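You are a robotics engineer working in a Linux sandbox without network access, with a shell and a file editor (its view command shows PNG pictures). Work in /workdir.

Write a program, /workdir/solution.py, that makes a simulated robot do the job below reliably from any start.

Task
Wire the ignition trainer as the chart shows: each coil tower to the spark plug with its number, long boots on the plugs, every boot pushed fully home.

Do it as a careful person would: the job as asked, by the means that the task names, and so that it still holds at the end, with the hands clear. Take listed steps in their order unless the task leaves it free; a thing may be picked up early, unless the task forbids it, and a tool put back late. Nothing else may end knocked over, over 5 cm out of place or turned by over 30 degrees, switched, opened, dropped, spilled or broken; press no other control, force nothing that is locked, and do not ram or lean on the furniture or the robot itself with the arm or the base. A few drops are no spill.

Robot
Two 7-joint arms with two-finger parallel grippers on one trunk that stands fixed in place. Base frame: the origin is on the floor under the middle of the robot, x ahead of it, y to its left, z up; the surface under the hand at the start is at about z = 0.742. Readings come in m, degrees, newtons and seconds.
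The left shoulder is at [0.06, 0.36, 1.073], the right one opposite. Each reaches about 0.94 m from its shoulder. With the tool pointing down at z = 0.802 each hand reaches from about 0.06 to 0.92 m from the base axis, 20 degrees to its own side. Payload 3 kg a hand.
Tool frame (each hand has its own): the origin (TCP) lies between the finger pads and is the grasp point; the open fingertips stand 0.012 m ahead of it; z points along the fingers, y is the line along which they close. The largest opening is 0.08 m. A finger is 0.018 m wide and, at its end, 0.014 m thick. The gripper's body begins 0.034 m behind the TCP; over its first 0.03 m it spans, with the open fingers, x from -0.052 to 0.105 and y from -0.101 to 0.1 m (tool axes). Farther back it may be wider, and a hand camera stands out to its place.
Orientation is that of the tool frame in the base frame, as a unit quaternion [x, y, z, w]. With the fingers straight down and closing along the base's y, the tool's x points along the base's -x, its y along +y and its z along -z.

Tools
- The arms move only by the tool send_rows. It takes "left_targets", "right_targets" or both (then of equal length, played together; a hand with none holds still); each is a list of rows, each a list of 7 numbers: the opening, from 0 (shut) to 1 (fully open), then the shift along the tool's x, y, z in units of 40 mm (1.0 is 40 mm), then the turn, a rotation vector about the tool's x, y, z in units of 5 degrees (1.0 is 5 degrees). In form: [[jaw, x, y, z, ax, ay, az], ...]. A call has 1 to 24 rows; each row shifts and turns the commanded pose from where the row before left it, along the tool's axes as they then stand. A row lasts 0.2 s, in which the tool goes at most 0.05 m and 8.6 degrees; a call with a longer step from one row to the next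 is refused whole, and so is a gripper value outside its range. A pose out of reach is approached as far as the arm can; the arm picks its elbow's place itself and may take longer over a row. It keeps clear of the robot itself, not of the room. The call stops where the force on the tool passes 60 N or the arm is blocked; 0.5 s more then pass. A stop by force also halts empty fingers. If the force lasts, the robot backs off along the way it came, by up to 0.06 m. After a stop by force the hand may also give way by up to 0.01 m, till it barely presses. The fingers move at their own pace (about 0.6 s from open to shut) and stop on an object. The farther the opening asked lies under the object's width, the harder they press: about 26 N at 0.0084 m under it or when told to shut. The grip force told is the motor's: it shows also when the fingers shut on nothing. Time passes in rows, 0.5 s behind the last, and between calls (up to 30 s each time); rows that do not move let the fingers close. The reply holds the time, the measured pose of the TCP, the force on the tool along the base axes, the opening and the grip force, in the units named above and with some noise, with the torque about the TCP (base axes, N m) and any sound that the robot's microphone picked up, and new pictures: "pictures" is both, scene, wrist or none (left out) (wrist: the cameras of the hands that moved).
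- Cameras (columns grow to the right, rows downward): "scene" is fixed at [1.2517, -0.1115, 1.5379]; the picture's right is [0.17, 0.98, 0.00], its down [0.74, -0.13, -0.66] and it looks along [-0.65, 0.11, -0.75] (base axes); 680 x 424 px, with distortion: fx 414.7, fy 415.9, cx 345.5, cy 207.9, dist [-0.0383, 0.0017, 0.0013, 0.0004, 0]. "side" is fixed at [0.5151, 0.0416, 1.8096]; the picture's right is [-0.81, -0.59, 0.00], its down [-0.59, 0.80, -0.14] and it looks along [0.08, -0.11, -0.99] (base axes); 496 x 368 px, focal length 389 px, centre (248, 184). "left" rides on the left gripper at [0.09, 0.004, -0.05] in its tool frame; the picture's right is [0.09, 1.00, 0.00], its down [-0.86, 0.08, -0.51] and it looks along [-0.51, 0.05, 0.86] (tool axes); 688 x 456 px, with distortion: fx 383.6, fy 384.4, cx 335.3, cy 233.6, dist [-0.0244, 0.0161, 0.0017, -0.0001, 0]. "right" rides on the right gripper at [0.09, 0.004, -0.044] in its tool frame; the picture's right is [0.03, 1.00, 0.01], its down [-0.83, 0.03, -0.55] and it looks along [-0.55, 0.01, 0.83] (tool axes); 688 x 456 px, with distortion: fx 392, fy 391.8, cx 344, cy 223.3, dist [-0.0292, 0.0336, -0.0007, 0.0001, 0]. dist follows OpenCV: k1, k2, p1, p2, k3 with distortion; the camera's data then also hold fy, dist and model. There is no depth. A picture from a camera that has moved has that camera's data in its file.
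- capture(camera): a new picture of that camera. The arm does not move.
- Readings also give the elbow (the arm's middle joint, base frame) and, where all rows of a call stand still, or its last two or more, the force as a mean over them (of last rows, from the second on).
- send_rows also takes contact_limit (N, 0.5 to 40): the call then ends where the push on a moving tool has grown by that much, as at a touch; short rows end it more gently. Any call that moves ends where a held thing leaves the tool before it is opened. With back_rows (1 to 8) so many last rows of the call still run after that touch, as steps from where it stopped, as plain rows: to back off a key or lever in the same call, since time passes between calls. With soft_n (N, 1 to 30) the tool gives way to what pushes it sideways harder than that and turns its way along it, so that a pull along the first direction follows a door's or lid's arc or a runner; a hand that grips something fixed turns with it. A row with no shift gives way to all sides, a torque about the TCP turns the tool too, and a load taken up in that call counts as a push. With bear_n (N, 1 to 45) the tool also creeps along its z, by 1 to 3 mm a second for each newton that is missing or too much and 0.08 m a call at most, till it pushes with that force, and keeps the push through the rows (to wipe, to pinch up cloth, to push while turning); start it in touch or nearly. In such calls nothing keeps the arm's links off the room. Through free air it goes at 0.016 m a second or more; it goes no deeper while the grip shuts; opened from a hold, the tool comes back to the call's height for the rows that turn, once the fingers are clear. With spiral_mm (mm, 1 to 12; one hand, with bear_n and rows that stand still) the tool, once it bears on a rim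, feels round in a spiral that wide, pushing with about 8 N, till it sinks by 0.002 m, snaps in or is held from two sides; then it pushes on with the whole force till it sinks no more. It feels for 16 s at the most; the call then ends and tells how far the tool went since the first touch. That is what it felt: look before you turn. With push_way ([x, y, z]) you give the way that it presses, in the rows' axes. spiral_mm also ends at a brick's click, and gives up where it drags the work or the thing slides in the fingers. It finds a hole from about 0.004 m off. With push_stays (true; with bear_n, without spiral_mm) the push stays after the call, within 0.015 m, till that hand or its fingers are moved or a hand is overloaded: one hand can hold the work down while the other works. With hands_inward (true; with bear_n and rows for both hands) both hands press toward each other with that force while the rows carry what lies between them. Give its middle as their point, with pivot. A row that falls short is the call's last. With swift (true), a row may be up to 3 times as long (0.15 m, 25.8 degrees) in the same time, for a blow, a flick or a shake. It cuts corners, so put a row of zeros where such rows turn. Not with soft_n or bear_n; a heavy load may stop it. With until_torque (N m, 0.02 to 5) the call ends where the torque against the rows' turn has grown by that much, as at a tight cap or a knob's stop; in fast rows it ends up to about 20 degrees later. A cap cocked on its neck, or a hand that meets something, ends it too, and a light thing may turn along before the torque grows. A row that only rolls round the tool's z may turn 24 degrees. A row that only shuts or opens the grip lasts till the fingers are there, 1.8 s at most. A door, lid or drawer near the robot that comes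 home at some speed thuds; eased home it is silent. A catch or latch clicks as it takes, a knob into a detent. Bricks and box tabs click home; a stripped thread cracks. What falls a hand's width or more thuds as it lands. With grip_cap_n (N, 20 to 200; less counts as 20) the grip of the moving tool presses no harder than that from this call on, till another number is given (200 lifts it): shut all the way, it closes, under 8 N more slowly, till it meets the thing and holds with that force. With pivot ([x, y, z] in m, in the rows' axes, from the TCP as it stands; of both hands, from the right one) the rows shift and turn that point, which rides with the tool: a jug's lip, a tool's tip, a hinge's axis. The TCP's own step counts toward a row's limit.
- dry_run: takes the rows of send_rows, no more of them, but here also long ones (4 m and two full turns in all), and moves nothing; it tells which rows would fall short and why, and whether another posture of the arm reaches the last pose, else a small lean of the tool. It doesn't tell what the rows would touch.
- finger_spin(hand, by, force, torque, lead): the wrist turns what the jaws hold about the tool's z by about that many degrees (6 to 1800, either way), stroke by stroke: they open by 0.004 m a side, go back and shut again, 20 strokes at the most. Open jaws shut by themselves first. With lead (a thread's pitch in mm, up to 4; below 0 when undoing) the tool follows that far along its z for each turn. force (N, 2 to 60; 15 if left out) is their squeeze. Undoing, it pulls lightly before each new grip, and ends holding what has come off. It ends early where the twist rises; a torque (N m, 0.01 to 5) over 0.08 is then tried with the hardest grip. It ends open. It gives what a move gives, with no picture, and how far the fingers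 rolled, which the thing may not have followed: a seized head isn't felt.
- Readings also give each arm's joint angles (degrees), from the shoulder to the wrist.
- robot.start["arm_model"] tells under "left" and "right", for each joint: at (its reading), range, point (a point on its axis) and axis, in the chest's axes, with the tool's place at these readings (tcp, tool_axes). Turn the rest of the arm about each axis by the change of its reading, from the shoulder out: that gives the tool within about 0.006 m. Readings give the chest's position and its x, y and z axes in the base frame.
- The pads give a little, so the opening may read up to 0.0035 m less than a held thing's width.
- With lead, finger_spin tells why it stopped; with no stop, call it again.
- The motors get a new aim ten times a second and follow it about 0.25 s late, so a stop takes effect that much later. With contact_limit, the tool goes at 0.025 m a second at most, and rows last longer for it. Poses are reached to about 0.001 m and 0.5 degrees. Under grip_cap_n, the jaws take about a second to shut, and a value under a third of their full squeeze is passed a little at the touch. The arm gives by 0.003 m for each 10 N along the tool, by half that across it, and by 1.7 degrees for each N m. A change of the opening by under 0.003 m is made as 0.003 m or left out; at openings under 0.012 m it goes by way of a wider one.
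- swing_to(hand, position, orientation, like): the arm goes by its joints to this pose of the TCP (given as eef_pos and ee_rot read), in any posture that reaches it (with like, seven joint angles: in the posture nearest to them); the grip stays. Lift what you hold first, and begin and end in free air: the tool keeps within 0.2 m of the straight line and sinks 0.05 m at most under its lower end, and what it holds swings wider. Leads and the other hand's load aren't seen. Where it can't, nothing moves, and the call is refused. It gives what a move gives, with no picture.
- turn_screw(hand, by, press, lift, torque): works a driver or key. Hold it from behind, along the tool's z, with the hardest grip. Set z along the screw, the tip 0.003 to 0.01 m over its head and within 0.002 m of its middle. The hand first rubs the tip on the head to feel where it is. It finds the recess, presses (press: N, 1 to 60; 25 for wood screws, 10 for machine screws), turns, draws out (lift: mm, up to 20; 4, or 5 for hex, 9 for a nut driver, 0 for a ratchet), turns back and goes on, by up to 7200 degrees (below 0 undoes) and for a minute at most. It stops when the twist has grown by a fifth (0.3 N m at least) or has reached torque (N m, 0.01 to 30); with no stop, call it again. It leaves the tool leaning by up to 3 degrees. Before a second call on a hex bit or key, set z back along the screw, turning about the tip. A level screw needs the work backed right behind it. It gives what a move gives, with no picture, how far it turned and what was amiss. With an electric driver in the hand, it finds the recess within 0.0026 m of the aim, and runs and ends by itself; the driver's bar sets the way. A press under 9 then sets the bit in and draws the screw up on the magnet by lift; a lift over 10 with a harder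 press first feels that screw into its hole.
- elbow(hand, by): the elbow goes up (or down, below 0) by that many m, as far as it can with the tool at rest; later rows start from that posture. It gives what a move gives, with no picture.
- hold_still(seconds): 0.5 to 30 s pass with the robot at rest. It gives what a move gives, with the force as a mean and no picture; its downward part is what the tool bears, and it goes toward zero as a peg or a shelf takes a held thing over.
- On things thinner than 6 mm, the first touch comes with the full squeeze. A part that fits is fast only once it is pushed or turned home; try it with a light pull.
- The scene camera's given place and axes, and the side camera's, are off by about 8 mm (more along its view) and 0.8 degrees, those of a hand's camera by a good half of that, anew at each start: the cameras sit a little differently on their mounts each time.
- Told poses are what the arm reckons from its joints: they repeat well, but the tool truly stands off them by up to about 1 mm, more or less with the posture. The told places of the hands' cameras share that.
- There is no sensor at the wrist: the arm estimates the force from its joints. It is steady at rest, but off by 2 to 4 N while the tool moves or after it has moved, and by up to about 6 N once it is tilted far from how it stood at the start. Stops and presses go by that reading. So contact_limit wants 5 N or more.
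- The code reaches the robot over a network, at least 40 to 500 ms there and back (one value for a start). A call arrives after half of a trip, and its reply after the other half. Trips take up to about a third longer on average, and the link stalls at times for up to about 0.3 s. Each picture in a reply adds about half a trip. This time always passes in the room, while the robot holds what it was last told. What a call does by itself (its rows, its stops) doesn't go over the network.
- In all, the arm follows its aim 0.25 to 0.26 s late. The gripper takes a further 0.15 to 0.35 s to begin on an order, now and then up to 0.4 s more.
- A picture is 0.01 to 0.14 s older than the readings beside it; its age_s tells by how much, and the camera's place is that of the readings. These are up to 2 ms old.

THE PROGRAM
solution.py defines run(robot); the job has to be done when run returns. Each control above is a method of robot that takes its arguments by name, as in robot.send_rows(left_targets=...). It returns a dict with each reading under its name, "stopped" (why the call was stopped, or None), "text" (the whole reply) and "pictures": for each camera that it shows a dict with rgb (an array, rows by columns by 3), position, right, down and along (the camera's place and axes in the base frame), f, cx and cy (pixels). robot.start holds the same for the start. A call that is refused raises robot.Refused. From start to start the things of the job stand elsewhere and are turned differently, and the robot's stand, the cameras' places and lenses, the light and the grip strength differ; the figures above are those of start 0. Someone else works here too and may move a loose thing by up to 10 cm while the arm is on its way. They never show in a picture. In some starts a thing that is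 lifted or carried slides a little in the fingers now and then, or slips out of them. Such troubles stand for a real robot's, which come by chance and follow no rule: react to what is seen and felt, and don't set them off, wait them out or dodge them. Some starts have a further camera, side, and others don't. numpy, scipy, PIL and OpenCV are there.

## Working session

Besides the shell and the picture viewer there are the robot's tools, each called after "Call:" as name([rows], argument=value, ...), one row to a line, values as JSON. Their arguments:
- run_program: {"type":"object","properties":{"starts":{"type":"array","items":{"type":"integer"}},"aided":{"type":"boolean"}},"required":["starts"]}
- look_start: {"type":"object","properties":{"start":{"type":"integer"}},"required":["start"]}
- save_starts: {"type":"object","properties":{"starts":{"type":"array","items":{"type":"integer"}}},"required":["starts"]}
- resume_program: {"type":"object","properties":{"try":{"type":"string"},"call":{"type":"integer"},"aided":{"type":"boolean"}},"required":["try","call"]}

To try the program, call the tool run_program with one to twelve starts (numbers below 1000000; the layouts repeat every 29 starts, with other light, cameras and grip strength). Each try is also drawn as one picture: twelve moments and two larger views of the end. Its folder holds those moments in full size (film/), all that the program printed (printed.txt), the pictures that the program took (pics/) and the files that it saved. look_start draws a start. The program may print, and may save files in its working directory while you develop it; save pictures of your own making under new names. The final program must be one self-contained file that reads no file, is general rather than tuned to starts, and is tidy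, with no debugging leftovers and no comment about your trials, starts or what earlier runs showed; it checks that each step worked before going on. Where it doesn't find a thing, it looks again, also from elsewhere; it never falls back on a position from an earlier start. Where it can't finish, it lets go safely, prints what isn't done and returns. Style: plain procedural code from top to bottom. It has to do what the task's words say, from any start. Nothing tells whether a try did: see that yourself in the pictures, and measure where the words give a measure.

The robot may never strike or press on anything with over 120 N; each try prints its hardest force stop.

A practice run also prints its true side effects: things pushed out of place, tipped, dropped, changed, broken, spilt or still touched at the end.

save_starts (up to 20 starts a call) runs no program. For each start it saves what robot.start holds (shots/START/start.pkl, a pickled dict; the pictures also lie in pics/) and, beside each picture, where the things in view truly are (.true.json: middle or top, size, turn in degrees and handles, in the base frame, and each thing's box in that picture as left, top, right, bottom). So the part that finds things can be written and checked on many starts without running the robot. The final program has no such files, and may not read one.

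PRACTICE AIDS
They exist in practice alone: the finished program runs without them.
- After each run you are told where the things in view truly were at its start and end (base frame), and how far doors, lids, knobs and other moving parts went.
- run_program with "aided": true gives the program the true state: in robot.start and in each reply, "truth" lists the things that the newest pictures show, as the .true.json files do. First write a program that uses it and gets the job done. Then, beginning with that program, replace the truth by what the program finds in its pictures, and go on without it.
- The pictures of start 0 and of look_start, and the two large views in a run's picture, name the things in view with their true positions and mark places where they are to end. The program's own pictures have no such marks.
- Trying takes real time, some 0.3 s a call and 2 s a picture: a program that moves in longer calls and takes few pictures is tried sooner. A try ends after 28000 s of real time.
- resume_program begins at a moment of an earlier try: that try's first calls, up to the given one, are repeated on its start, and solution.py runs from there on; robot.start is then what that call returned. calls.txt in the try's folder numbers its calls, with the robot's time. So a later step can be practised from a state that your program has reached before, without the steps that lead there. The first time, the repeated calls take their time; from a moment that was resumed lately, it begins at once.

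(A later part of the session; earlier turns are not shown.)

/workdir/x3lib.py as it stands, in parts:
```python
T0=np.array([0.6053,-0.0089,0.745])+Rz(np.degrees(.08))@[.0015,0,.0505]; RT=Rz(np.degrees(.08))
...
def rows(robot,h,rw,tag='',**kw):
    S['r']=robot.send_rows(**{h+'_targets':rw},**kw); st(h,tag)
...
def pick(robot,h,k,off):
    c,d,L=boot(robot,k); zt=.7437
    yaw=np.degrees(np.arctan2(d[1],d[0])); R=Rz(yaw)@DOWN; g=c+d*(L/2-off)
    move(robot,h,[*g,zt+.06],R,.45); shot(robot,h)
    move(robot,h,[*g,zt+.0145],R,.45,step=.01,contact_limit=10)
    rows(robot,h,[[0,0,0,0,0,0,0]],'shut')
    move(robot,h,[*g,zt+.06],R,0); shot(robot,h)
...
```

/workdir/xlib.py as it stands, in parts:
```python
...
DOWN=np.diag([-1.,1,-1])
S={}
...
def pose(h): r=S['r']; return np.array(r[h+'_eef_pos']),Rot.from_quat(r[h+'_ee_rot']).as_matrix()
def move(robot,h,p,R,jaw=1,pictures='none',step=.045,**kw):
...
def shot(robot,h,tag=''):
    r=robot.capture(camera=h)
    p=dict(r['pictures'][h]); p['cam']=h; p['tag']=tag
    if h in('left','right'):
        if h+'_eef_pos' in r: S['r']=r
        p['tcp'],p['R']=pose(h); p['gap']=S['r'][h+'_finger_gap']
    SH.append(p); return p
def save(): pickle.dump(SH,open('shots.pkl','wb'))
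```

View /workdir/v/a.png

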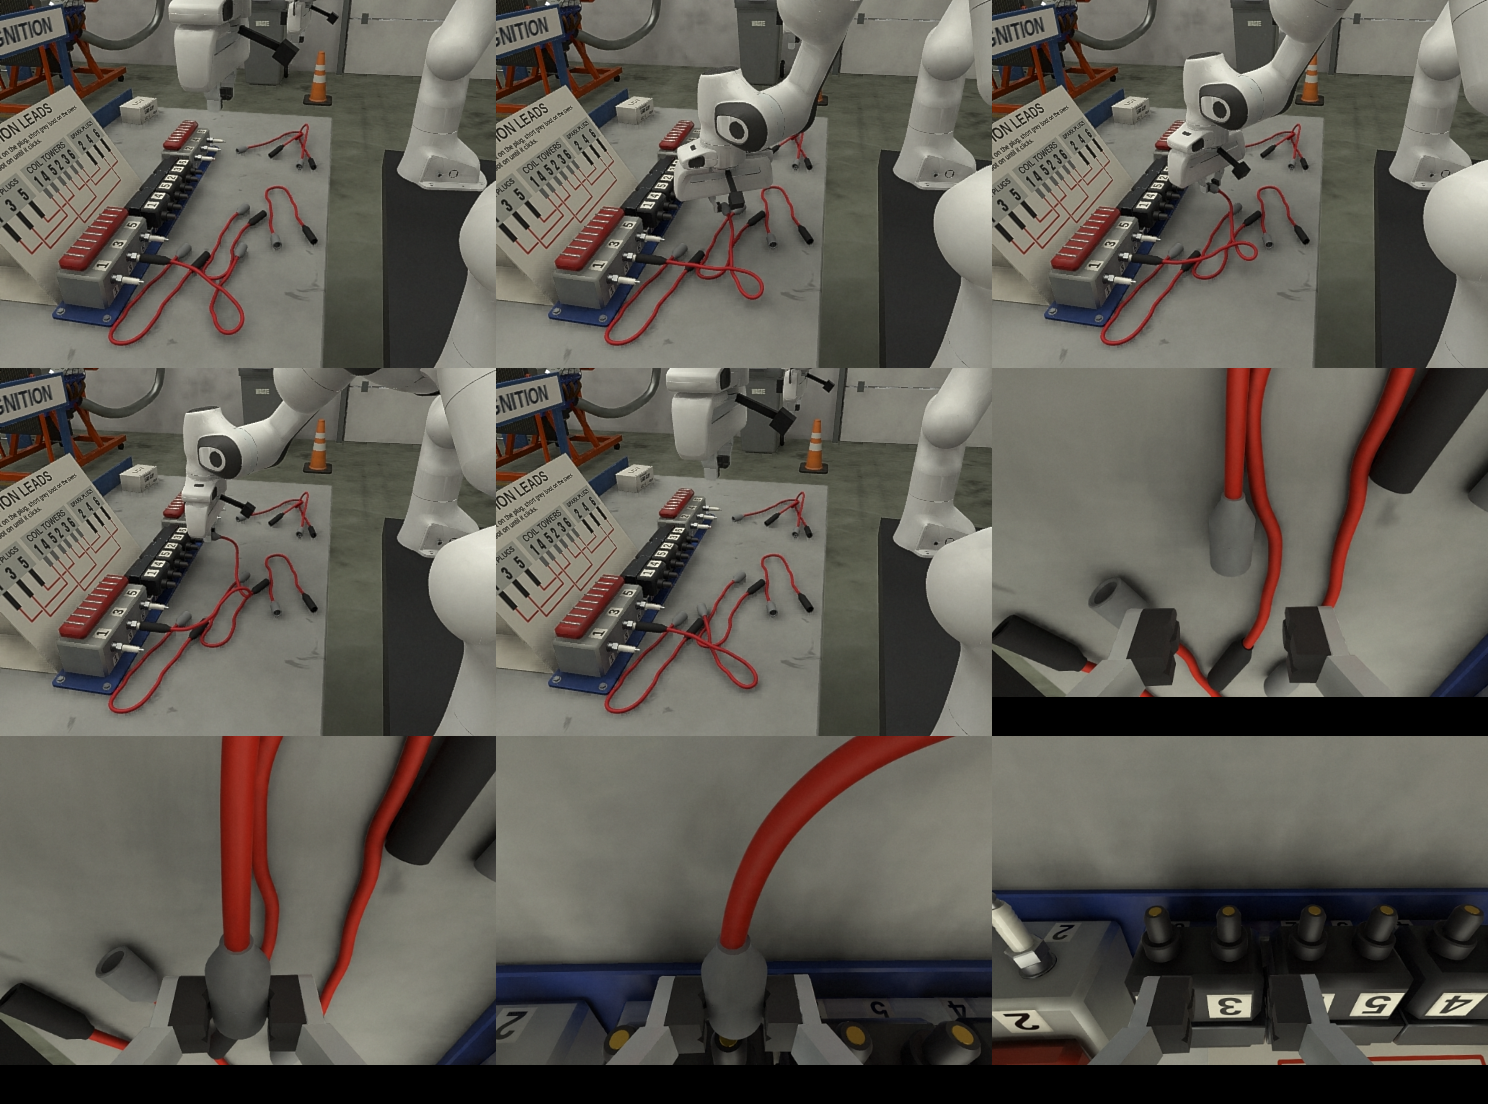

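```bash
cd /workdir; cat > x5.py <<'E'
def test(robot,h,long,y):
    off,tip,r,dep=(.03,-.0125,.0085,.03) if long else (.012,0,.0095,.016)
    G=lambda x,dy=0,dz=0: T0+RT@[tip-off+x,y+dy,.0145-r+dz-.0005]
    move(robot,h,G(-.02,0,.04),RT@DOWN,0,step=.025)
    for dy,dz in ([(2,0),(3,0),(-2,0),(-3,0),(0,2),(0,3),(0,-2),(0,-3)] if not long else [(3,0),(-4,0),(0,4),(0,-3)]):
        move(robot,h,G(-.005,dy/1e3,dz/1e3),RT@DOWN,0,step=.02)
        rows(robot,h,[[0,-.011/.04,0,0,0,0,0]],'enter %d %d'%(dy,dz),contact_limit=9)
        rows(robot,h,[[0,.011/.04,0,0,0,0,0]],'out')
    move(robot,h,G(-.003,.003,-.003),RT@DOWN,0,step=.02); shot(robot,h)
    rows(robot,h,[[0]*7]*4,'spiral',bear_n=30,spiral_mm=6,push_way=[-1,0,0])
    print('KEYS',list(S['r'])); shot(robot,h)
    rows(robot,h,[[0]*7]*3,'still')
    rows(robot,h,[[0]*7]*10,'bear',bear_n=38,push_way=[-1,0,0])
    rows(robot,h,[[0]*7]*3,'still')
    rows(robot,h,[[0,.003/.04,0,0,0,0,0],[0]*7,[0]*7],'tug')
    for k in range(4): rows(robot,h,[[0,.002/.04,0,0,0,0,0],[0]*7,[0]*7],'tug')
    rows(robot,h,[[0]*7]*12,'bear',bear_n=32,push_way=[-1,0,0],soft_n=3)
    rows(robot,h,[[.34,0,0,0,0,0,0]],'open')
    back=(.058 if long else .038)-off+.0105
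    rows(robot,h,[[.34,back/.04,0,0,0,0,0]],'back')
    rows(robot,h,[[.115,0,0,0,0,0,0]],'narrow'); shot(robot,h)
    for k in range(5): rows(robot,h,[[.115,-.004/.04,0,0,0,0,0],[.115]+[0]*6,[.115]+[0]*6],'shove')
    shot(robot,h)
    rows(robot,h,[[.115,.02/.04,0,0,0,0,0]],'back')
    rows(robot,h,[[.34,0,0,0,0,0,0]],'open')
    p,R=pose(h); move(robot,h,p+[0,0,.06],R,.34); shot(robot,h)
    move(robot,h,[.45,.2,1.1],DOWN,.5)
def run(robot):
    S['r']=robot.start; h='left'
    move(robot,'right',[.45,-.5,1.05],DOWN)
    print('DRY',robot.dry_run(left_targets=[[1,-1,0,1,0,0,0],[1,-8,0,1,0,0,0]]))
    pick(robot,h,14,.012)
    test(robot,h,False,.019)
    pick(robot,h,13,.03)
    test(robot,h,True,.18)
    save()
E
cat xlib.py x3lib.py x5.py > solution.py
```

```text
(no output)
```

Call:
run_program(starts=[4], aided=true)

```text
start 4: the program ran to its end; ended at 142 s after 112 calls; force stops 0; side effects: none; picture: runs/006_start4/film.png
truly, at the start (base frame, m): ignition lead middle [0.439, 0.295, 0.748]; long boot middle [0.345, 0.208, 0.752], turned -144.0 degrees; short boot middle [0.404, 0.166, 0.753], turned 114.0 degrees; ignition lead middle [0.406, -0.077, 0.748]; long boot middle [0.326, 0.019, 0.752], turned -120.0 degrees; short boot middle [0.39, 0.061, 0.753], turned 127.0 degrees; ignition lead middle [0.407, -0.436, 0.763]; long boot middle [0.366, -0.322, 0.752], turned 18.0 degrees; short boot middle [0.397, -0.306, 0.754], turned 0.0 degrees; ignition lead middle [0.565, 0.283, 0.748]; long boot middle [0.519, 0.169, 0.752], turned -17.0 degrees; short boot middle [0.563, 0.148, 0.753], turned 92.0 degrees; ignition lead middle [0.485, 0.105, 0.748]; long boot middle [0.448, -0.006, 0.752], turned -64.0 degrees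; short boot middle [0.49, -0.032, 0.753], turned 81.0 degrees; ignition lead middle [0.473, -0.457, 0.758]
truly, at the end (base frame, m): ignition lead middle [0.439, 0.295, 0.748]; long boot middle [0.345, 0.208, 0.752], turned -129.0 degrees; short boot middle [0.402, 0.166, 0.754], turned 115.0 degrees; ignition lead middle [0.391, -0.083, 0.748]; long boot middle [0.32, 0.014, 0.752], turned 34.0 degrees; short boot middle [0.33, 0.035, 0.753], turned -153.0 degrees; ignition lead middle [0.407, -0.436, 0.763]; long boot middle [0.366, -0.322, 0.752], turned 18.0 degrees; short boot middle [0.397, -0.306, 0.754], turned 0.0 degrees; ignition lead middle [0.565, 0.283, 0.748]; long boot middle [0.519, 0.169, 0.752], turned -12.0 degrees; short boot middle [0.563, 0.148, 0.753], turned 92.0 degrees; ignition lead middle [0.483, 0.087, 0.78]; long boot middle [0.58, 0.17, 0.796], turned -27.0 degrees; short boot middle [0.603, 0.011, 0.795], turned -169.0 degrees; ignition lead middle [0.473, -0.457, 0.758]
orce', 'left_wrist_torque', 'left_finger_gap', 'left_gripper_force', 'left_joint angles', 'left_elbow', 'right_eef_pos', 'right_ee_rot', 'right_force', 'right_mean force', 'right_wrist_torque', 'right_finger_gap', 'right_gripper_force', 'right_joint angles', 'right_elbow', "left joints allow a turn about the tool's z of", 'the left tool went since the first touch', 'chest position', 'chest axes', 'heard', 'stopped in row 4 (left hand)', 'truth', 'pictures']
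still [-11.3 180.    6.8] F [-0.1  1.8  0.2] [-0.21, 0.08, 0.07] 0.0162 32.0 None 111.7 []
bear [-10.9 179.8   6.3] F [-36.9   5.7  14.4] [0.03, 0.39, 0.2] 0.0162 31.7 None 114.4 []
still [-10.9 179.9   6.3] F [-36.7   5.6  14.1] [0.04, 0.36, 0.16] 0.0162 32.2 None 115.6 []
tug [-11.4 179.9   6.4] F [-27.9   4.8  10.1] [-0.06, 0.34, 0.14] 0.0162 31.6 None 116.8 []
tug [-11.3 180.    6.4] F [-21.9   3.1   8.2] [0.01, 0.35, 0.11] 0.0162 32.1 None 118.1 []
tug [-11.4 179.9   6.3] F [-19.    4.2   7.4] [-0.02, 0.34, 0.07] 0.0162 32.1 None 119.3 []
tug [-11.3 180.    6.3] F [-13.4   2.7   5.3] [0.0, 0.32, 0.08] 0.0162 31.8 None 120.6 []
tug [-11.3 180.    6.3] F [-8.2  1.3  3.5] [0.0, 0.33, 0.09] 0.0162 31.7 None 121.8 []
bear [-11.3 180.    6.3] F [-31.6   2.    4.9] [-0.1, 0.29, 0.11] 0.0162 31.7 None 124.8 []
open [-11.3 180.    6.3] F [0.4 1.3 0.9] [-0.1, 0.16, 0.02] 0.0274 0.0 None 126.7 []
back [-36.6 181.8  10.7] F [ 2.3  0.4 -0.8] [0.19, 0.35, 0.03] 0.0274 0.1 None 127.5 []
narrow [-37.2 180.6  11. ] F [ 1.6 -0.9  0.8] [-0.02, 0.35, 0.06] 0.0148 20.7 None 128.8 []
shove [-37.1 180.7  10.9] F [-9.8  0.2  3.9] [-0.09, 0.39, 0.07] 0.0148 20.5 None 130.2 []
shove [-37.  180.6  10.5] F [-19.3   0.2   6.7] [-0.07, 0.65, 0.14] 0.0148 20.3 None 131.4 []
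shove [-36.7 180.4   9.8] F [-29.3   2.4   9.8] [-0.01, 0.75, 0.17] 0.0148 20.4 None 132.7 []
shove [-36.5 180.2   9.3] F [-39.1   3.   13.5] [-0.05, 0.84, 0.21] 0.0148 20.3 None 133.9 []
shove [-27.3 180.2   7.7] F [-27.6  -1.1   4.2] [-0.1, 0.35, 0.08] 0.0158 21.9 None 135.7 []
back [-29.2 181.2  11.3] F [21.2 -4.2 -0.7] [-0.12, 0.03, -0.09] 0.0158 21.8 None 136.7 []
open [-29.6 181.1  11.3] F [0.7 0.7 0.3] [-0.05, 0.16, -0.06] 0.0266 0.0 None 138.4 []
move left [0.5628 0.1694 0.8668] err [-6.3 -0.1 -1. ] [-0.1462  0.912  -0.1139] None [0.9, 1.3, -0.5] [31.8, 17.6, -10.7, 128.8, 6.7, 37.1, 20.4] 0.0266 139.4
move left [0.45 0.2  1.1 ] err [0.3 0.2 0.3] [ 0.2292 -0.1146  0.2292] None [1.3, 1.0, -1.6] [31.8, -23.7, -8.7, 138.6, -3.7, 64.7, 25.1] 0.0396 141.4
```

```bash
cd /workdir; grep -vE "^(move|out|KEYS|\[\{)" runs/006_start4/printed.txt | cut -c1-600 | head -40
```

```text
DRY {'stopped': None, 'text': 'left hand would fall short: row 2 (row 2: the arm is stretched; short by 0.162 m and 0.0 degrees; no clear posture reaches the last pose from here)', 'left hand would fall short': 'row 2 (row 2: the arm is stretched; short by 0.162 m and 0.0 degrees; no clear posture reaches the last pose from here)', 'truth': [{'name': 'ignition lead', 'centre': [0.439, 0.295, 0.748], 'corners': [[0.466, 0.382, 0.747], [0.36, 0.23, 0.752], [0.411, 0.181, 0.753], [0.495, 0.37, 0.747]], 'top_z': 0.753}, {'name': 'long boot', 'centre': [0.345, 0.208, 0.752], 'size': [0.017, 0.017, 
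shut [-119.8  -20.8  -36.3] F [ 2.   0.  -0.8] [0.07, 0.43, -0.02] 0.0187 32.2 None 9.4 []
enter 2 0 [-11.   20.3   4.2] F [-1.8  0.2  0.5] [0.12, -0.19, -0.1] 0.0187 31.8 stopped in row 1 (left hand): the force on the tool changed by as much as was asked; the commanded pose now lies on the row's line, as far along as the tool got 16.7 ["stopped in row 1 (left hand): the force on the tool changed by as much as was asked; the commanded pose now lies on the row's line, as far along as the tool got"]
enter 3 0 [-11.8  21.6   4.2] F [-0.2 -0.1  1.5] [0.0, 0.07, -0.11] 0.0187 31.8 stopped in row 1 (left hand): the force on the tool changed by as much as was asked; the commanded pose now lies on the row's line, as far along as the tool got 19.6 ["stopped in row 1 (left hand): the force on the tool changed by as much as was asked; the commanded pose now lies on the row's line, as far along as the tool got"]
enter -2 0 [-12.2  16.6   4.3] F [-0.3  0.6 -0.8] [0.0, 0.06, 0.03] 0.0187 32.0 stopped in row 1 (left hand): the force on the tool changed by as much as was asked; the commanded pose now lies on the row's line, as far along as the tool got 22.5 ["stopped in row 1 (left hand): the force on the tool changed by as much as was asked; the commanded pose now lies on the row's line, as far along as the tool got"]
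enter -3 0 [-12.   16.4   4. ] F [0.4 2.  0. ] [-0.05, 0.18, -0.12] 0.0187 31.7 stopped in row 1 (left hand): the force on the tool changed by as much as was asked; the commanded pose now lies on the row's line, as far along as the tool got 25.6 ["stopped in row 1 (left hand): the force on the tool changed by as much as was asked; the commanded pose now lies on the row's line, as far along as the tool got"]
enter 0 2 [-7.  18.6  6.1] F [-2.4  4.  -0.3] [-0.28, 0.18, -0.09] 0.0187 31.8 None 28.4 []
enter 0 3 [-7.2 19.   6.5] F [-0.1 -0.4 -1.2] [-0.16, 0.4, 0.01] 0.0187 32.2 None 31.3 []
enter 0 -2 [-11.7  18.9   2.8] F [-0.9  4.2 -0.7] [-0.39, -0.01, 0.05] 0.0187 31.7 stopped in row 1 (left hand): the force on the tool changed by as much as was asked; the commanded pose now lies on the row's line, as far along as the tool got 34.3 ["stopped in row 1 (left hand): the force on the tool changed by as much as was asked; the commanded pose now lies on the row's line, as far along as the tool got"]
enter 0 -3 [-12.   19.4   1.8] F [1.  0.5 1.1] [0.04, 0.17, -0.09] 0.0187 31.7 stopped in row 1 (left hand): the force on the tool changed by as much as was asked; the commanded pose now lies on the row's line, as far along as the tool got 37.2 ["stopped in row 1 (left hand): the force on the tool changed by as much as was asked; the commanded pose now lies on the row's line, as far along as the tool got"]
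spiral [ 4.9 18.8  5.9] F [-2.   3.9  1.8] [-0.29, -0.05, 0.06] 0.0187 32.3 stopped in row 4 (left hand): it sank and bears again, or is held from two sides; the commanded pose is now the measured one 46.2 ['the left tool went since the first touch: [0.0171, -0.0013, 0.0045]', 'heard: snap', 'stopped in row 4 (left hand): it sank and bears again, or is held from two sides; the commanded pose is now the measured one']
still [ 4.9 18.8  5.9] F [-0.6  2.6  1.7] [-0.28, -0.02, 0.06] 0.0187 31.7 None 47.6 []
bear [ 5.6 19.   5.5] F [-38.9  12.8  12.7] [-0.25, 0.09, 0.15] 0.0187 31.9 None 50.2 []
still [ 5.6 19.   5.5] F [-38.8  12.8  12.8] [-0.24, 0.09, 0.17] 0.0187 31.7 None 51.5 []
tug [ 5.6 19.1  5.5] F [-27.2   9.6   9.6] [-0.28, 0.2, 0.26] 0.0187 31.7 None 52.7 []
tug [ 5.6 19.1  5.5] F [-24.8   8.5   8.9] [-0.23, 0.23, 0.26] 0.0187 32.0 None 53.9 []
tug [ 5.5 19.1  5.5] F [-19.1   7.9   7.5] [-0.22, 0.3, 0.2] 0.0187 32.0 None 55.2 []
tug [ 5.5 19.1  5.5] F [-13.5   5.6   5.8] [-0.2, 0.34, 0.18] 0.0187 31.4 None 56.4 []
tug [ 5.5 19.1  5.5] F [-8.4  3.3  4. ] [-0.22, 0.26, 0.14] 0.0187 32.3 None 57.6 []
bear [ 5.6 19.1  5.5] F [-32.2   2.1   3.4] [-0.16, 0.18, 0.14] 0.0187 31.9 None 60.7 []
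open [ 5.6 19.1  5.6] F [0.2 1.2 2. ] [-0.19, 0.07, 0.15] 0.0266 0.1 None 62.7 []
back [-17.1  22.3  10.5] F [0.9 2.6 0.1] [-0.23, 0.22, -0.02] 0.0266 0.0 None 63.6 []
narrow [-18.6  19.5  10.6] F [ 2.8 -3.7  1.1] [-0.21, 0.43, -0.13] 0.0176 25.7 None 64.8 []
shove [-18.5  19.5  10.6] F [-7.9 -0.4  3.5] [-0.23, 0.46, -0.07] 0.0176 25.4 None 66.3 []
shove [-18.4  19.4  10.5] F [-18.5   1.9   6.9] [-0.18, 0.49, 0.06] 0.0173 25.9 None 67.5 []
shove [-18.3  19.1  10.3] F [-29.3   5.6  11.5] [-0.24, 0.66, 0.27] 0.0173 25.0 None 68.7 []
shove [-18.1  19.   10.3] F [-39.6   7.6  13.8] [-0.23, 0.72, 0.33] 0.0173 25.7 None 70.0 []
shove [-17.9  18.7  10.1] F [-48.3   9.5  17.7] [-0.19, 0.75, 0.39] 0.0173 25.2 None 71.2 []
back [-18.3  19.2  10.1] F [ 2.8 -4.5  2.1] [-0.13, 0.43, -0.16] 0.0176 25.9 None 72.2 []
open [-18.3  19.1  10.1] F [2.6 1.6 2.2] [-0.11, 0.39, -0.1] 0.0274 0.1 None 73.9 []
shut [-116.6 -120.3  -36.8] F [3.  0.5 1.4] [-0.09, 0.42, 0.18] 0.0162 31.6 None 84.7 []
enter 3 0 [-37.4 182.1   5.7] F [ 1.1 -2.2  1.4] [-0.05, 0.19, 0.04] 0.0162 31.9 None 91.6 []
enter -4 0 [-43.2 175.7   5. ] F [0.8 0.3 0.5] [-0.04, 0.29, 0.12] 0.0162 32.2 stopped in row 1 (left hand): the force on the tool changed by as much as was asked; the commanded pose now lies on the row's line, as far along as the tool got 94.5 ["stopped in row 1 (left hand): the force on the tool changed by as much as was asked; the commanded pose now lies on the row's line, as far along as the tool got"]
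enter 0 4 [-37.7 179.8   9.3] F [0.4 0.9 0.7] [-0.15, 0.03, 0.16] 0.0162 32.4 None 97.3 []
enter 0 -3 [-42.2 180.    1.9] F [1.  1.7 1.1] [-0.19, 0.17, -0.01] 0.0162 31.9 stopped in row 1 (left hand): the force on the tool changed by as much as was asked; the commanded pose now lies on the row's line, as far along as the tool got 100.2 ["stopped in row 1 (left hand): the force on the tool changed by as much as was asked; the commanded pose now lies on the row's line, as far along as the tool got"]
spiral [-11.3 180.    6.8] F [-0.1  1.6 -0.7] [-0.21, 0.14, 0.05] 0.0162 32.0 stopped in row 4 (left hand): it sank and bears again, or is held from two sides; the commanded pose is now the measured one 110.3 ['the left tool went since the first touch: [0.0318, -0.0013, 0.0041]', 'heard: snap', 'stopped in row 4 (left hand): it sank and bears again, or is held from two sides; the commanded pose is now the measured one']
still [-11.3 180.    6.8] F [-0.1  1.8  0.2] [-0.21, 0.08, 0.07] 0.0162 32.0 None 111.7 []
bear [-10.9 179.8   6.3] F [-36.9   5.7  14.4] [0.03, 0.39, 0.2] 0.0162 31.7 None 114.4 []
still [-10.9 179.9   6.3] F [-36.7   5.6  14.1] [0.04, 0.36, 0.16] 0.0162 32.2 None 115.6 []
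tug [-11.4 179.9   6.4] F [-27.9   4.8  10.1] [-0.06, 0.34, 0.14] 0.0162 31.6 None 116.8 []
```

```bash
mkdir -p /workdir/src; cd /workdir/src; cat > a_head.py <<'E'
"""Wire the ignition trainer: each coil tower to the spark plug with the same number.

The number labels give the trainer's place and calibrate the hand cameras. Then, lead by
lead, the cables are traced in pictures from above, a long boot is pushed on a plug, and the
short boot at the other end of that cable is pushed on the tower with the plug's number.

Lengths are in metres, angles in degrees. Places are in the trainer's frame: the origin is on
the table under the middle of the tower tips, x is the way that boots go on, z is up.
A pose is [x, y, z, yaw, pitch, roll]; with all three angles 0 the fingers point down and
the hand's camera looks toward +x.
"""
import itertools

import cv2
import numpy as np
from scipy import ndimage
from scipy.optimize import least_squares, linear_sum_assignment
from scipy.spatial import cKDTree
from scipy.spatial.transform import Rotation

# The trainer. Its twelve posts are six plugs and then six towers, each from left to right.
POST_Y = np.array([0.3, 0.24, 0.18, -0.18, -0.24, -0.3, 0.102, 0.064, 0.019, -0.019, -0.064, -0.102])
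POST_Z = 0.0525
PLUGS, TOWERS = range(6), range(6, 12)
LABELS = np.c_[[0.0578] * 6 + [0.05] * 6, POST_Y, [0.079] * 6 + [0.077] * 6]
LABEL_SIDE = 0.024

# The leads. For a boot: its length, its radius, how far from its tail it is gripped, the x of
# its post's tip, and how far it goes over that tip.
LONG = {"name": "long", "length": 0.058, "radius": 0.0085, "grip": 0.027, "tip": -0.0125, "depth": 0.031}
SHORT = {"name": "short", "length": 0.038, "radius": 0.0095, "grip": 0.025, "tip": 0.0, "depth": 0.017}
CABLE_LENGTH = 0.42
CABLE_RADIUS = 0.0035

# The robot.
SIDES = {"left": 1, "right": -1}
ROUGH_TABLE_Z = 0.742
FULL_OPENING = 0.08
FINGERTIP = 0.012


E
cat > b_motion.py <<'E'
# ---------------------------------------------------------------- moving the arms

def unit(vectors):
    return vectors / np.maximum(np.linalg.norm(vectors, axis=-1, keepdims=True), 1e-12)


def heading(yaw, rise=0.0):
    """Unit vectors with that yaw, rising by that angle."""
    yaw, rise = np.broadcast_arrays(np.radians(yaw), np.radians(rise))
    return np.stack([np.cos(yaw) * np.cos(rise), np.sin(yaw) * np.cos(rise), np.sin(rise)], -1)


def yaw_of(vector):
    return float(np.degrees(np.arctan2(vector[1], vector[0])))


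def about_z(yaw):
    return Rotation.from_euler("z", yaw, degrees=True).as_matrix()


def tool_axes(pose):
    lean = Rotation.from_euler("ZXY", [pose[3], pose[5], -pose[4]], degrees=True)
    return lean.as_matrix() * [-1, 1, -1]


def from_base(frame, point):
    """A point of the base frame in a frame that is given as [x, y, z, yaw]."""
    return (np.asarray(point) - frame[:3]) @ about_z(frame[3])


def wrist_turn(job, hand, pose):
    """About how far the last joint stands from the middle of its range at that pose."""
    middle = yaw_of(pose[:3] - from_base(job["frame"], job["shoulder"][hand])) - 45 * SIDES[hand]
    return (pose[3] - middle + 180) % 360 - 180, middle


def unwound(job, hand, pose):
    """The pose, with the yaw at which the last joint is within its range."""
    pose = np.array(pose, float)
    pose[3] = sum(wrist_turn(job, hand, pose))
    return pose


def stretch(job, hand, pose):
    """The distance from the shoulder to the wrist at that pose."""
    along = tool_axes(pose)[:, 2]
    arm = pose[:3] - 0.207 * along - from_base(job["frame"], job["shoulder"][hand])
    return np.linalg.norm(arm - 0.088 * unit(arm - along * (arm @ along)))


def pose_of(job, hand):
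    axes = about_z(-job["frame"][3]) @ Rotation.from_quat(job["reply"][hand + "_ee_rot"]).as_matrix()
    yaw, roll, pitch = Rotation.from_matrix(axes * [-1, 1, -1]).as_euler("ZXY", degrees=True)
    return unwound(job, hand, [*from_base(job["frame"], job["reply"][hand + "_eef_pos"]), yaw, -pitch, roll])


def raised(pose, by):
    return np.asarray(pose) + [0, 0, by, 0, 0, 0]


def rows_through(job, hand, poses, step):
    """Rows that lead from where the hand is through the poses, at most step apart."""
    rows, here = [], pose_of(job, hand)
    for pose in poses:
        way = unwound(job, hand, pose) - here
        count = int(np.ceil(max(np.linalg.norm(way[:3]) / step, np.abs(way[3:]).sum() / (step * 180), 0.5)))
        for _ in range(count):
            axes, here = tool_axes(here), here + way / count
            turn = Rotation.from_matrix(axes.T @ tool_axes(here)).as_rotvec(degrees=True)
            rows.append([job["jaw"][hand], *(way[:3] @ axes / count / 0.04).tolist(), *(turn / 5).tolist()])
    return rows


def still_rows(job, hand, count):
    return [[job["jaw"][hand], 0, 0, 0, 0, 0, 0]] * count


def send(job, rows, **options):
    """Play the rows of one hand or both. True if nothing stopped them."""
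    count = max(len(part) for part in rows.values())
    rows = {hand: part + still_rows(job, hand, count - len(part)) for hand, part in rows.items()}
    for first in range(0, count, 24):
        targets = {hand + "_targets": part[first:first + 24] for hand, part in rows.items()}
        job["reply"] = job["robot"].send_rows(**targets, **options)
        if job["reply"]["stopped"]:
            log(job, 'STOP', job["reply"]["stopped"])  #DBG
            return False
    return True


def move(job, hand, *poses, step=0.045, **options):
    return send(job, {hand: rows_through(job, hand, poses, step)}, **options)


def move_both(job, poses):
    return send(job, {hand: rows_through(job, hand, [pose], 0.045) for hand, pose in poses.items()})


def set_jaw(job, hand, opening):
    """Open or shut the fingers, and give the gap at which they end."""
    job["jaw"][hand] = float(opening / FULL_OPENING)
    send(job, {hand: still_rows(job, hand, 2)})
    return job["reply"][hand + "_finger_gap"]


def can_follow(job, hand, *poses):
    reply = job["robot"].dry_run(**{hand + "_targets": rows_through(job, hand, poses, 0.2)})
    log(job, 'dry', hand, reply["text"])  #DBG
    return hand + " hand would fall short" not in reply


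E
cat > c_camera.py <<'E'
# ---------------------------------------------------------------- the hand cameras

def take_picture(job, hand):
    """A picture with its lens, its told place, and that place as seen from the tool."""
    shot = job["robot"].capture(camera=hand)["pictures"][hand]
    place = np.array(shot["position"], float)
    axes = np.array([shot["right"], shot["down"], shot["along"]], float).T
    tool = Rotation.from_quat(job["reply"][hand + "_ee_rot"]).as_matrix()
    picture = {"hand": hand, "rgb": np.asarray(shot["rgb"], np.float32), "told": (place, axes),
               "mount": ((place - job["reply"][hand + "_eef_pos"]) @ tool, tool.T @ axes),
               "focal": np.array([shot["f"], shot.get("fy", shot["f"])]),
               "centre": np.array([shot["cx"], shot["cy"]]), "dist": np.array(shot.get("dist", [0.0] * 5)),
               "gap": job["reply"][hand + "_finger_gap"]}
    keep(job, picture)  #DBG
    return picture


def corrected(camera, error):
    """A camera's place and axes, shifted and turned by the error of its mount."""
    place, axes = camera
    return place + axes @ error[:3], axes @ Rotation.from_rotvec(error[3:], degrees=True).as_matrix()


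def placed(picture, frame, errors):
    """The picture as a view: with its camera's true place and axes in the frame."""
    place, axes = corrected(picture["told"], errors[picture["hand"]])
    return dict(picture, place=from_base(frame, place), axes=about_z(-frame[3]) @ axes)


def project(view, points):
    """The pixels of the points; far outside the picture for points out of the lens's field."""
    local = (points - view["place"]) @ view["axes"]
    depth = np.maximum(local[..., 2], 1e-6)
    x, y = np.clip(local[..., 0] / depth, -1.3, 1.3), np.clip(local[..., 1] / depth, -1.0, 1.0)
    k1, k2, p1, p2 = view["dist"][:4]
    r2 = x * x + y * y
    gain = 1 + r2 * (k1 + k2 * r2) + 2 * (p1 * y + p2 * x)
    return np.stack([x * gain + p2 * r2, y * gain + p1 * r2], -1) * view["focal"] + view["centre"]


def sample(image, pixels):
    """The image's values at the pixels, 0 outside it."""
    flat = pixels.reshape(-1, 2).astype(np.float32)
    padded = np.pad(flat, ((0, -len(flat) % 1024), (0, 0))).reshape(-1, 1024, 2)
    values = cv2.remap(image, padded, None, cv2.INTER_LINEAR)
    return values.reshape(-1, *image.shape[2:])[:len(flat)].reshape(pixels.shape[:-1] + image.shape[2:])


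def level_grid(middle, half_x, half_y, cell):
    """Points on the level plane round middle; x runs down the rows, y along them."""
    xs, ys = (np.arange(-round(half / cell), round(half / cell) + 1) * cell for half in (half_x, half_y))
    return np.stack(np.meshgrid(xs, ys, [0.0], indexing="ij"), -1)[:, :, 0] + middle


def aimed(job, hand, point, distance, yaw, pitch):
    """The pose at which the hand's camera looks at the point, drawn in if it is out of reach."""
    place, axes = job["mount"][hand]
    pose = np.array([0, 0, 0, yaw, pitch, 0], float)
    pose[:3] = point - tool_axes(pose) @ (place + distance * axes[:, 2])
    inward = unit((from_base(job["frame"], job["shoulder"][hand]) - pose[:3])[:2])
    for _ in range(40):
        reach = stretch(job, hand, pose)
        pose[:2] += 0.01 * inward * (int(reach > 0.68) - int(reach < 0.27))
    return pose


E
cat > d_trainer.py <<'E'
# ---------------------------------------------------------------- finding the trainer

def square_edges(view, grid, cell, band):
    """How much brighter it is inside than outside each of the four sides of a label at each grid point."""
    light = np.sqrt(sample(view["rgb"].mean(2), project(view, grid)))
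    half = round(LABEL_SIDE / 2 / cell)
    sides = []
    for axis in (0, 1):
        slope = ndimage.gaussian_filter1d(light, band / cell, axis, order=1) * band / cell
        slope = ndimage.uniform_filter1d(slope, 2 * half - 1, 1 - axis)
        sides += [np.roll(slope, half, axis), -np.roll(slope, -half, axis)]
    return np.array(sides)


def find_coil(view, middle, half_x, half_y, yaws):
    """The row of six tower labels in a view, as a frame [x, y, z, yaw] within the view's, or None."""
    best, found, cell = 0.5, None, 0.002
    for yaw, z in itertools.product(yaws, np.arange(-0.03, 0.031, 0.01)):
        turn = about_z(yaw)
        grid = level_grid([0, 0, z + LABELS[6, 2]], half_x, half_y, cell) @ turn.T + middle
        squares = cv2.GaussianBlur(np.maximum(square_edges(view, grid, cell, 0.002).min(0), 0), (0, 0), 0.7)
        row = np.array([np.roll(squares, -round(y / cell), 1) for y in POST_Y[TOWERS]])
        score = np.prod(row, 0) ** (1 / 6)
        if score.max() > best:
            best = score.max()
            found = np.r_[grid.reshape(-1, 3)[score.argmax()] - turn @ (LABELS[6] * [1, 0, 1]), yaw]
    log(None, 'coil', round(best, 2), found)  #DBG
    return found


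def label_pixels(view, posts, within):
    """The pixel of the middle of each of these posts' labels that shows near its expected place."""
    pixels, cell = {}, 0.00025
    for post in posts:
        grid = level_grid(LABELS[post], within + 0.016, within + 0.016, cell)
        margin = round(0.016 / cell)
        sides = square_edges(view, grid, cell, 0.0007)[:, margin:-margin, margin:-margin]
        score = np.prod(np.maximum(sides, 0), 0) ** 0.25
        i, j = np.unravel_index(score.argmax(), score.shape)
        if score.max() > 0.12 and 0 < min(i, j) and max(i, j) < len(score) - 1:
            pixels[post] = project(view, grid[i + margin, j + margin])
    return pixels


def fit_to_labels(job, pictures, marks):
    """Fit the trainer's frame and the errors of both camera mounts; gives the median miss in pixels."""
    def misses(x):
        errors = {"left": x[4:10], "right": x[10:]}
        found = [project(placed(picture, x[:4], errors), LABELS[list(mark)]) - list(mark.values())
                 for picture, mark in zip(pictures, marks) if mark]
        return np.r_[np.concatenate(found).ravel(), x[4:] * np.tile([30, 30, 30, 0.7, 0.7, 0.7], 2)]

    start = np.r_[job["frame"], job["errors"]["left"], job["errors"]["right"]]
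    fit = least_squares(misses, start, loss="soft_l1", f_scale=0.5, x_scale="jac")
    job["frame"], job["errors"] = fit.x[:4], {"left": fit.x[4:10], "right": fit.x[10:]}
    log(job, 'fit', [len(m) for m in marks], np.percentile(np.abs(fit.fun), [50, 90, 99]), fit.x)  #DBG
    return np.median(np.abs(fit.fun))


def calibrate(job, pictures):
    """Refine the trainer's frame and the camera mounts: first by the tower labels, then by all."""
    marks = []
    for picture in pictures:
        coil = find_coil(placed(picture, job["frame"], job["errors"]), [0.05, 0, 0], 0.07, 0.17, [-2, 0, 2])
        marks.append({})
        if coil is not None:
            frame = job["frame"] + np.r_[about_z(job["frame"][3]) @ coil[:3], coil[3]]
            marks[-1] = label_pixels(placed(picture, frame, job["errors"]), TOWERS, 0.005)
    if any(sum(len(m) > 3 for p, m in zip(pictures, marks) if p["hand"] == hand) < 3 for hand in SIDES):
        return False
    miss = fit_to_labels(job, pictures, marks)
    for within in (0.004, 0.002):
        marks = [label_pixels(placed(p, job["frame"], job["errors"]), range(12), within) for p in pictures]
        miss = fit_to_labels(job, pictures, marks)
    for hand in SIDES:
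        places, axes = zip(*(picture["mount"] for picture in pictures if picture["hand"] == hand))
        told = np.mean(places, 0), Rotation.from_matrix(axes).mean().as_matrix()
        job["mount"][hand] = corrected(told, job["errors"][hand])
    return miss < 0.8


def find_trainer(job):
    """Look out for the trainer from several places, and calibrate on it from all round."""
    for x, y, yaw, pitch in [(0.42, 0, 0, 0), (0.45, 0, 0, 15), (0.42, 0.15, 15, 5), (0.42, -0.15, -15, 5),
                             (0.42, 0, 0, -20)]:
        job["frame"] = np.array([0, 0, ROUGH_TABLE_Z, 0])
        job["errors"] = {hand: np.zeros(6) for hand in SIDES}
        move_both(job, {hand: [x, y + 0.15 * side, 0.38, yaw - 10 * side, pitch, 0] for hand, side in SIDES.items()})
        pictures = [take_picture(job, hand) for hand in SIDES]
        job["mount"] = {picture["hand"]: picture["mount"] for picture in pictures}
        job["focal"] = {picture["hand"]: picture["focal"][0] for picture in pictures}
        views = (placed(picture, job["frame"], job["errors"]) for picture in pictures)
        coils = (find_coil(view, [0.7, y, 0], 0.35, 0.45, range(-45, 46, 3)) for view in views)
        coil = next((coil for coil in coils if coil is not None), None)
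        if coil is None:
            continue
        job["frame"] = job["frame"] + coil
        for hand, side in SIDES.items():
            move_both(job, {each: park_pose(job, each) for each in SIDES if each != hand})
            for turn, lean in [(-50, 0), (0, 22), (45, 0), (0, -22)]:
                distance = job["focal"][hand] / 1500
                move(job, hand, aimed(job, hand, [0.02, 0.07 * side, 0.078], distance, turn * side, lean))
                pictures.append(take_picture(job, hand))
        if calibrate(job, pictures):
            return [placed(picture, job["frame"], job["errors"]) for picture in pictures]
    return None


def park_pose(job, hand):
    """High over the hand's own end of the table, out of the other's way."""
    return aimed(job, hand, [-0.16, 0.37 * SIDES[hand], 0], job["focal"][hand] / 900, 0, -25)


E
cat > dbg.py <<'E'
import pickle, time
np.set_printoptions(precision=4, suppress=True, linewidth=200)
KEPT = []
EVENTS = []
def log(job, *a):
    print('[%.0f p%d]' % (job['reply']['time'] if job else -1, len(KEPT)), *a)
def keep(job, picture):
    picture['id'] = len(KEPT)
    KEPT.append(dict(picture, rgb=picture['rgb'].astype(np.uint8), reply={k: v for k, v in job['reply'].items() if k not in ('pictures', 'text', 'arm_model')}))
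def event(job, kind, **k):
    import copy
    EVENTS.append(dict(kind=kind, job=copy.deepcopy({a: b for a, b in job.items() if a not in ('robot', 'reply', 'views')}), time=job['reply']['time'], **copy.deepcopy(k)))
def dump():
    pickle.dump((KEPT, EVENTS), open('kept.pkl', 'wb'))
E
cat > t_collect.py <<'E'
def run(robot):
    start = robot.start
    job = {"robot": robot, "reply": start, "jaw": {h: 1.0 for h in SIDES},
           "shoulder": {h: np.array(start["chest position"]) + start["arm_model"][h]["point"][0] for h in SIDES}}
    try:
        views = find_trainer(job)
        event(job, 'calib', ids=[v['id'] for v in views])
        move_both(job, {h: aimed(job, h, [-0.16, 0.14 * s, 0], job["focal"][h] / 900, 0, -8) for h, s in SIDES.items()})
        P = [take_picture(job, h) for h in SIDES]
        move_both(job, {h: park_pose(job, h) for h in SIDES})
        P += [take_picture(job, h) for h in SIDES]
        event(job, 'survey', ids=[v['id'] for v in P])
        print(job['reply']['left_joint angles'], job['reply']['right_joint angles'])
        if abs(start['left_eef_pos'][0] - .6715) < .002:
            for b in [(.26,-.3),(.3,-.3),(.33,-.3),(.36,-.3),(.26,-.2),(.3,-.2),(.3,-.5),(.8,-.2),(.82,-.2),(.84,-.2)]:
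                for yaw in (0, 90, 170):
                    p = np.r_[from_base(job['frame'], [*b, 0])[:2], .0145, yaw, 0, 0]
                    print(b, yaw, round(stretch(job, 'right', p), 3), round(wrist_turn(job, 'right', p)[0]), end=' '); can_follow(job, 'right', raised(p, .1), p)
    finally:
        dump()
E
cat a_head.py dbg.py b_motion.py c_camera.py d_trainer.py t_collect.py > ../solution.py
```

```text
(no output)
```

Call:
run_program(starts=[17,0], aided=true)

```text
start 17: the program ran to its end; ended at 51 s after 57 calls; force stops 0; side effects: none; picture: runs/007_start17/film.png
truly, at the start (base frame, m): ignition lead middle [0.417, 0.222, 0.738]; long boot middle [0.295, 0.203, 0.742], turned 143.0 degrees; short boot middle [0.303, 0.151, 0.744], turned 86.0 degrees; ignition lead middle [0.353, -0.09, 0.738]; long boot middle [0.31, 0.035, 0.742], turned -165.0 degrees; short boot middle [0.413, 0.037, 0.744], turned 97.0 degrees; ignition lead middle [0.331, -0.402, 0.738]; long boot middle [0.258, -0.296, 0.742], turned -135.0 degrees; short boot middle [0.308, -0.272, 0.744], turned -167.0 degrees; ignition lead middle [0.573, 0.211, 0.765]; long boot middle [0.531, 0.113, 0.743], turned 138.0 degrees; short boot middle [0.555, 0.082, 0.746], turned 177.0 degrees; ignition lead middle [0.491, 0.078, 0.738]; long boot middle [0.474, -0.04, 0.742], turned -137.0 degrees; short boot middle [0.52, -0.055, 0.744], turned 103.0 degrees; ignition lead middle [0.4, -0.347, 0.74]
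truly, at the end (base frame, m): ignition lead middle [0.417, 0.222, 0.738]; long boot middle [0.295, 0.203, 0.742], turned 143.0 degrees; short boot middle [0.303, 0.151, 0.744], turned 86.0 degrees; ignition lead middle [0.353, -0.09, 0.738]; long boot middle [0.31, 0.035, 0.742], turned -165.0 degrees; short boot middle [0.413, 0.037, 0.744], turned 97.0 degrees; ignition lead middle [0.331, -0.402, 0.738]; long boot middle [0.258, -0.296, 0.742], turned -135.0 degrees; short boot middle [0.308, -0.272, 0.744], turned -167.0 degrees; ignition lead middle [0.573, 0.211, 0.765]; long boot middle [0.531, 0.113, 0.743], turned 138.0 degrees; short boot middle [0.555, 0.082, 0.746], turned 177.0 degrees; ignition lead middle [0.491, 0.078, 0.738]; long boot middle [0.474, -0.04, 0.742], turned -137.0 degrees; short boot middle [0.52, -0.055, 0.744], turned 103.0 degrees; ignition lead middle [0.4, -0.347, 0.74]
es the last pose)
(0.3, -0.3) 90 0.199 31 [46 p14] dry right right hand would fall short: row 4, 5 (row 4: the arm would meet the robot's body; short by 0.036 m and 13.0 degrees; another posture of the arm reaches the last pose)
(0.3, -0.3) 170 0.199 111 [46 p14] dry right right hand would fall short: row 5, 6, 7 (row 5: joint 2, 4 at its end (1 is at the shoulder); short by 0.037 m and 24.0 degrees; another posture of the arm reaches the last pose)
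(0.33, -0.3) 0 0.223 -58 [46 p14] dry right every row is in reach
(0.33, -0.3) 90 0.223 32 [46 p14] dry right every row is in reach
(0.33, -0.3) 170 0.223 112 [46 p14] dry right right hand would fall short: row 7 (row 7: joint 3, 7 at its end (1 is at the shoulder); short by 0.029 m and 0.0 degrees; another posture of the arm reaches the last pose)
(0.36, -0.3) 0 0.248 -56 [46 p14] dry right every row is in reach
(0.36, -0.3) 90 0.248 34 [46 p14] dry right every row is in reach
(0.36, -0.3) 170 0.248 114 [46 p14] dry right every row is in reach
(0.26, -0.2) 0 0.206 -84 [46 p14] dry right every row is in reach
(0.26, -0.2) 90 0.206 6 [46 p14] dry right every row is in reach
(0.26, -0.2) 170 0.206 86 [46 p14] dry right right hand would fall short: row 5, 6 (row 5: joint 2, 4 at its end (1 is at the shoulder); short by 0.056 m and 28.0 degrees; another posture of the arm reaches the last pose)
(0.3, -0.2) 0 0.233 -79 [46 p14] dry right every row is in reach
(0.3, -0.2) 90 0.233 11 [46 p14] dry right every row is in reach
(0.3, -0.2) 170 0.233 91 [46 p14] dry right every row is in reach
(0.3, -0.5) 0 0.224 -15 [46 p14] dry right every row is in reach
(0.3, -0.5) 90 0.224 75 [46 p14] dry right every row is in reach
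(0.3, -0.5) 170 0.224 155 [46 p14] dry right right hand would fall short: row 6, 7 (row 6: joint 4, 7 at its end (1 is at the shoulder); short by 0.039 m and 29.0 degrees; another posture of the arm reaches the last pose)
(0.8, -0.2) 0 0.68 -57 [46 p14] dry right every row is in reach
(0.8, -0.2) 90 0.68 33 [46 p14] dry right every row is in reach
(0.8, -0.2) 170 0.68 113 [46 p14] dry right every row is in reach
(0.82, -0.2) 0 0.699 -57 [46 p14] dry right every row is in reach
(0.82, -0.2) 90 0.699 33 [46 p14] dry right every row is in reach
(0.82, -0.2) 170 0.699 113 [46 p14] dry right every row is in reach
(0.84, -0.2) 0 0.718 -57 [46 p14] dry right every row is in reach
(0.84, -0.2) 90 0.718 33 [46 p14] dry right every row is in reach
(0.84, -0.2) 170 0.718 113 [46 p14] dry right every row is in reach

start 0: the program ran to its end; ended at 61 s after 27 calls; force stops 0; side effects: none; picture: runs/007_start0/film.png
truly, at the start (base frame, m): ignition lead middle [0.623, 0.306, 0.747]; long boot middle [0.547, 0.208, 0.751], turned -159.0 degrees; short boot middle [0.585, 0.178, 0.752], turned 123.0 degrees; ignition lead middle [0.605, -0.13, 0.747]; long boot middle [0.514, -0.061, 0.751], turned -122.0 degrees; short boot middle [0.601, -0.001, 0.752], turned 112.0 degrees; ignition lead middle [0.494, -0.352, 0.747]; long boot middle [0.478, -0.225, 0.751], turned -155.0 degrees; short boot middle [0.562, -0.233, 0.752], turned 36.0 degrees; ignition lead middle [0.817, 0.285, 0.747]; long boot middle [0.715, 0.212, 0.751], turned -114.0 degrees; short boot middle [0.753, 0.178, 0.752], turned 96.0 degrees; ignition lead middle [0.731, 0.026, 0.747]; long boot middle [0.687, -0.09, 0.751], turned -9.0 degrees; short boot middle [0.732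, -0.108, 0.752], turned 139.0 degrees; ignition lead middle [0.658, -0.355, 0.747]
truly, at the end (base frame, m): ignition lead middle [0.623, 0.306, 0.747]; long boot middle [0.547, 0.208, 0.751], turned -159.0 degrees; short boot middle [0.585, 0.178, 0.752], turned 123.0 degrees; ignition lead middle [0.605, -0.13, 0.747]; long boot middle [0.514, -0.061, 0.751], turned -122.0 degrees; short boot middle [0.601, -0.001, 0.752], turned 112.0 degrees; ignition lead middle [0.494, -0.352, 0.747]; long boot middle [0.478, -0.225, 0.751], turned -155.0 degrees; short boot middle [0.562, -0.233, 0.752], turned 36.0 degrees; ignition lead middle [0.817, 0.285, 0.747]; long boot middle [0.715, 0.212, 0.751], turned -114.0 degrees; short boot middle [0.753, 0.178, 0.752], turned 96.0 degrees; ignition lead middle [0.731, 0.026, 0.747]; long boot middle [0.687, -0.09, 0.751], turned -9.0 degrees; short boot middle [0.732, -0.108, 0.752], turned 139.0 degrees; ignition lead middle [0.658, -0.355, 0.747]
[-1 p2] coil 0.5 None
[-1 p2] coil 0.9 [  0.7572  -0.0387   0.01   -12.    ]
[-1 p10] coil 0.5 None
[-1 p10] coil 0.9 [0. 0. 0. 0.]
[-1 p10] coil 1.24 [ 0.008  0.008 -0.01   0.   ]
[-1 p10] coil 0.79 [ 0.004  0.008 -0.01   0.   ]
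[-1 p10] coil 1.09 [ 0.004  0.006 -0.01   0.   ]
[-1 p10] coil 0.5 None
[-1 p10] coil 1.13 [ 0.01   0.006 -0.01   0.   ]
[-1 p10] coil 0.96 [ 0.012  0.006 -0.01   0.   ]
[-1 p10] coil 1.18 [ 0.012  0.004 -0.01   0.   ]
[-1 p10] coil 1.1 [ 0.012  0.004 -0.01   0.   ]
[48 p10] fit [0, 6, 6, 6, 6, 0, 6, 6, 6, 6] [0.1109 0.3252 0.4516] [  0.7672  -0.0372   0.741  -11.9886  -0.0017   0.0045  -0.0037   0.5968  -0.0942   0.111   -0.0004  -0.0014   0.0015   0.1581  -0.0682  -0.0332]
[48 p10] fit [9, 10, 10, 10, 9, 0, 9, 10, 9, 9] [0.1541 0.3952 0.6253] [  0.7675  -0.0372   0.7413 -11.9135  -0.0039   0.0045  -0.0047   0.5386   0.3299   0.0689  -0.0001  -0.0009   0.0006   0.193   -0.1292  -0.0962]
[48 p10] fit [9, 10, 10, 10, 9, 0, 9, 10, 9, 9] [0.1658 0.3691 0.8755] [  0.7675  -0.0372   0.7414 -11.9093  -0.0039   0.0045  -0.0047   0.5439   0.3344   0.057   -0.0001  -0.0009   0.0006   0.1922  -0.1332  -0.0925]
[9.2, 32.4, -7.5, 69.3, -0.1, 103.3, -10.2] [4.1, 1.9, -7.4, 110.0, 3.6, 93.0, 7.6]
```

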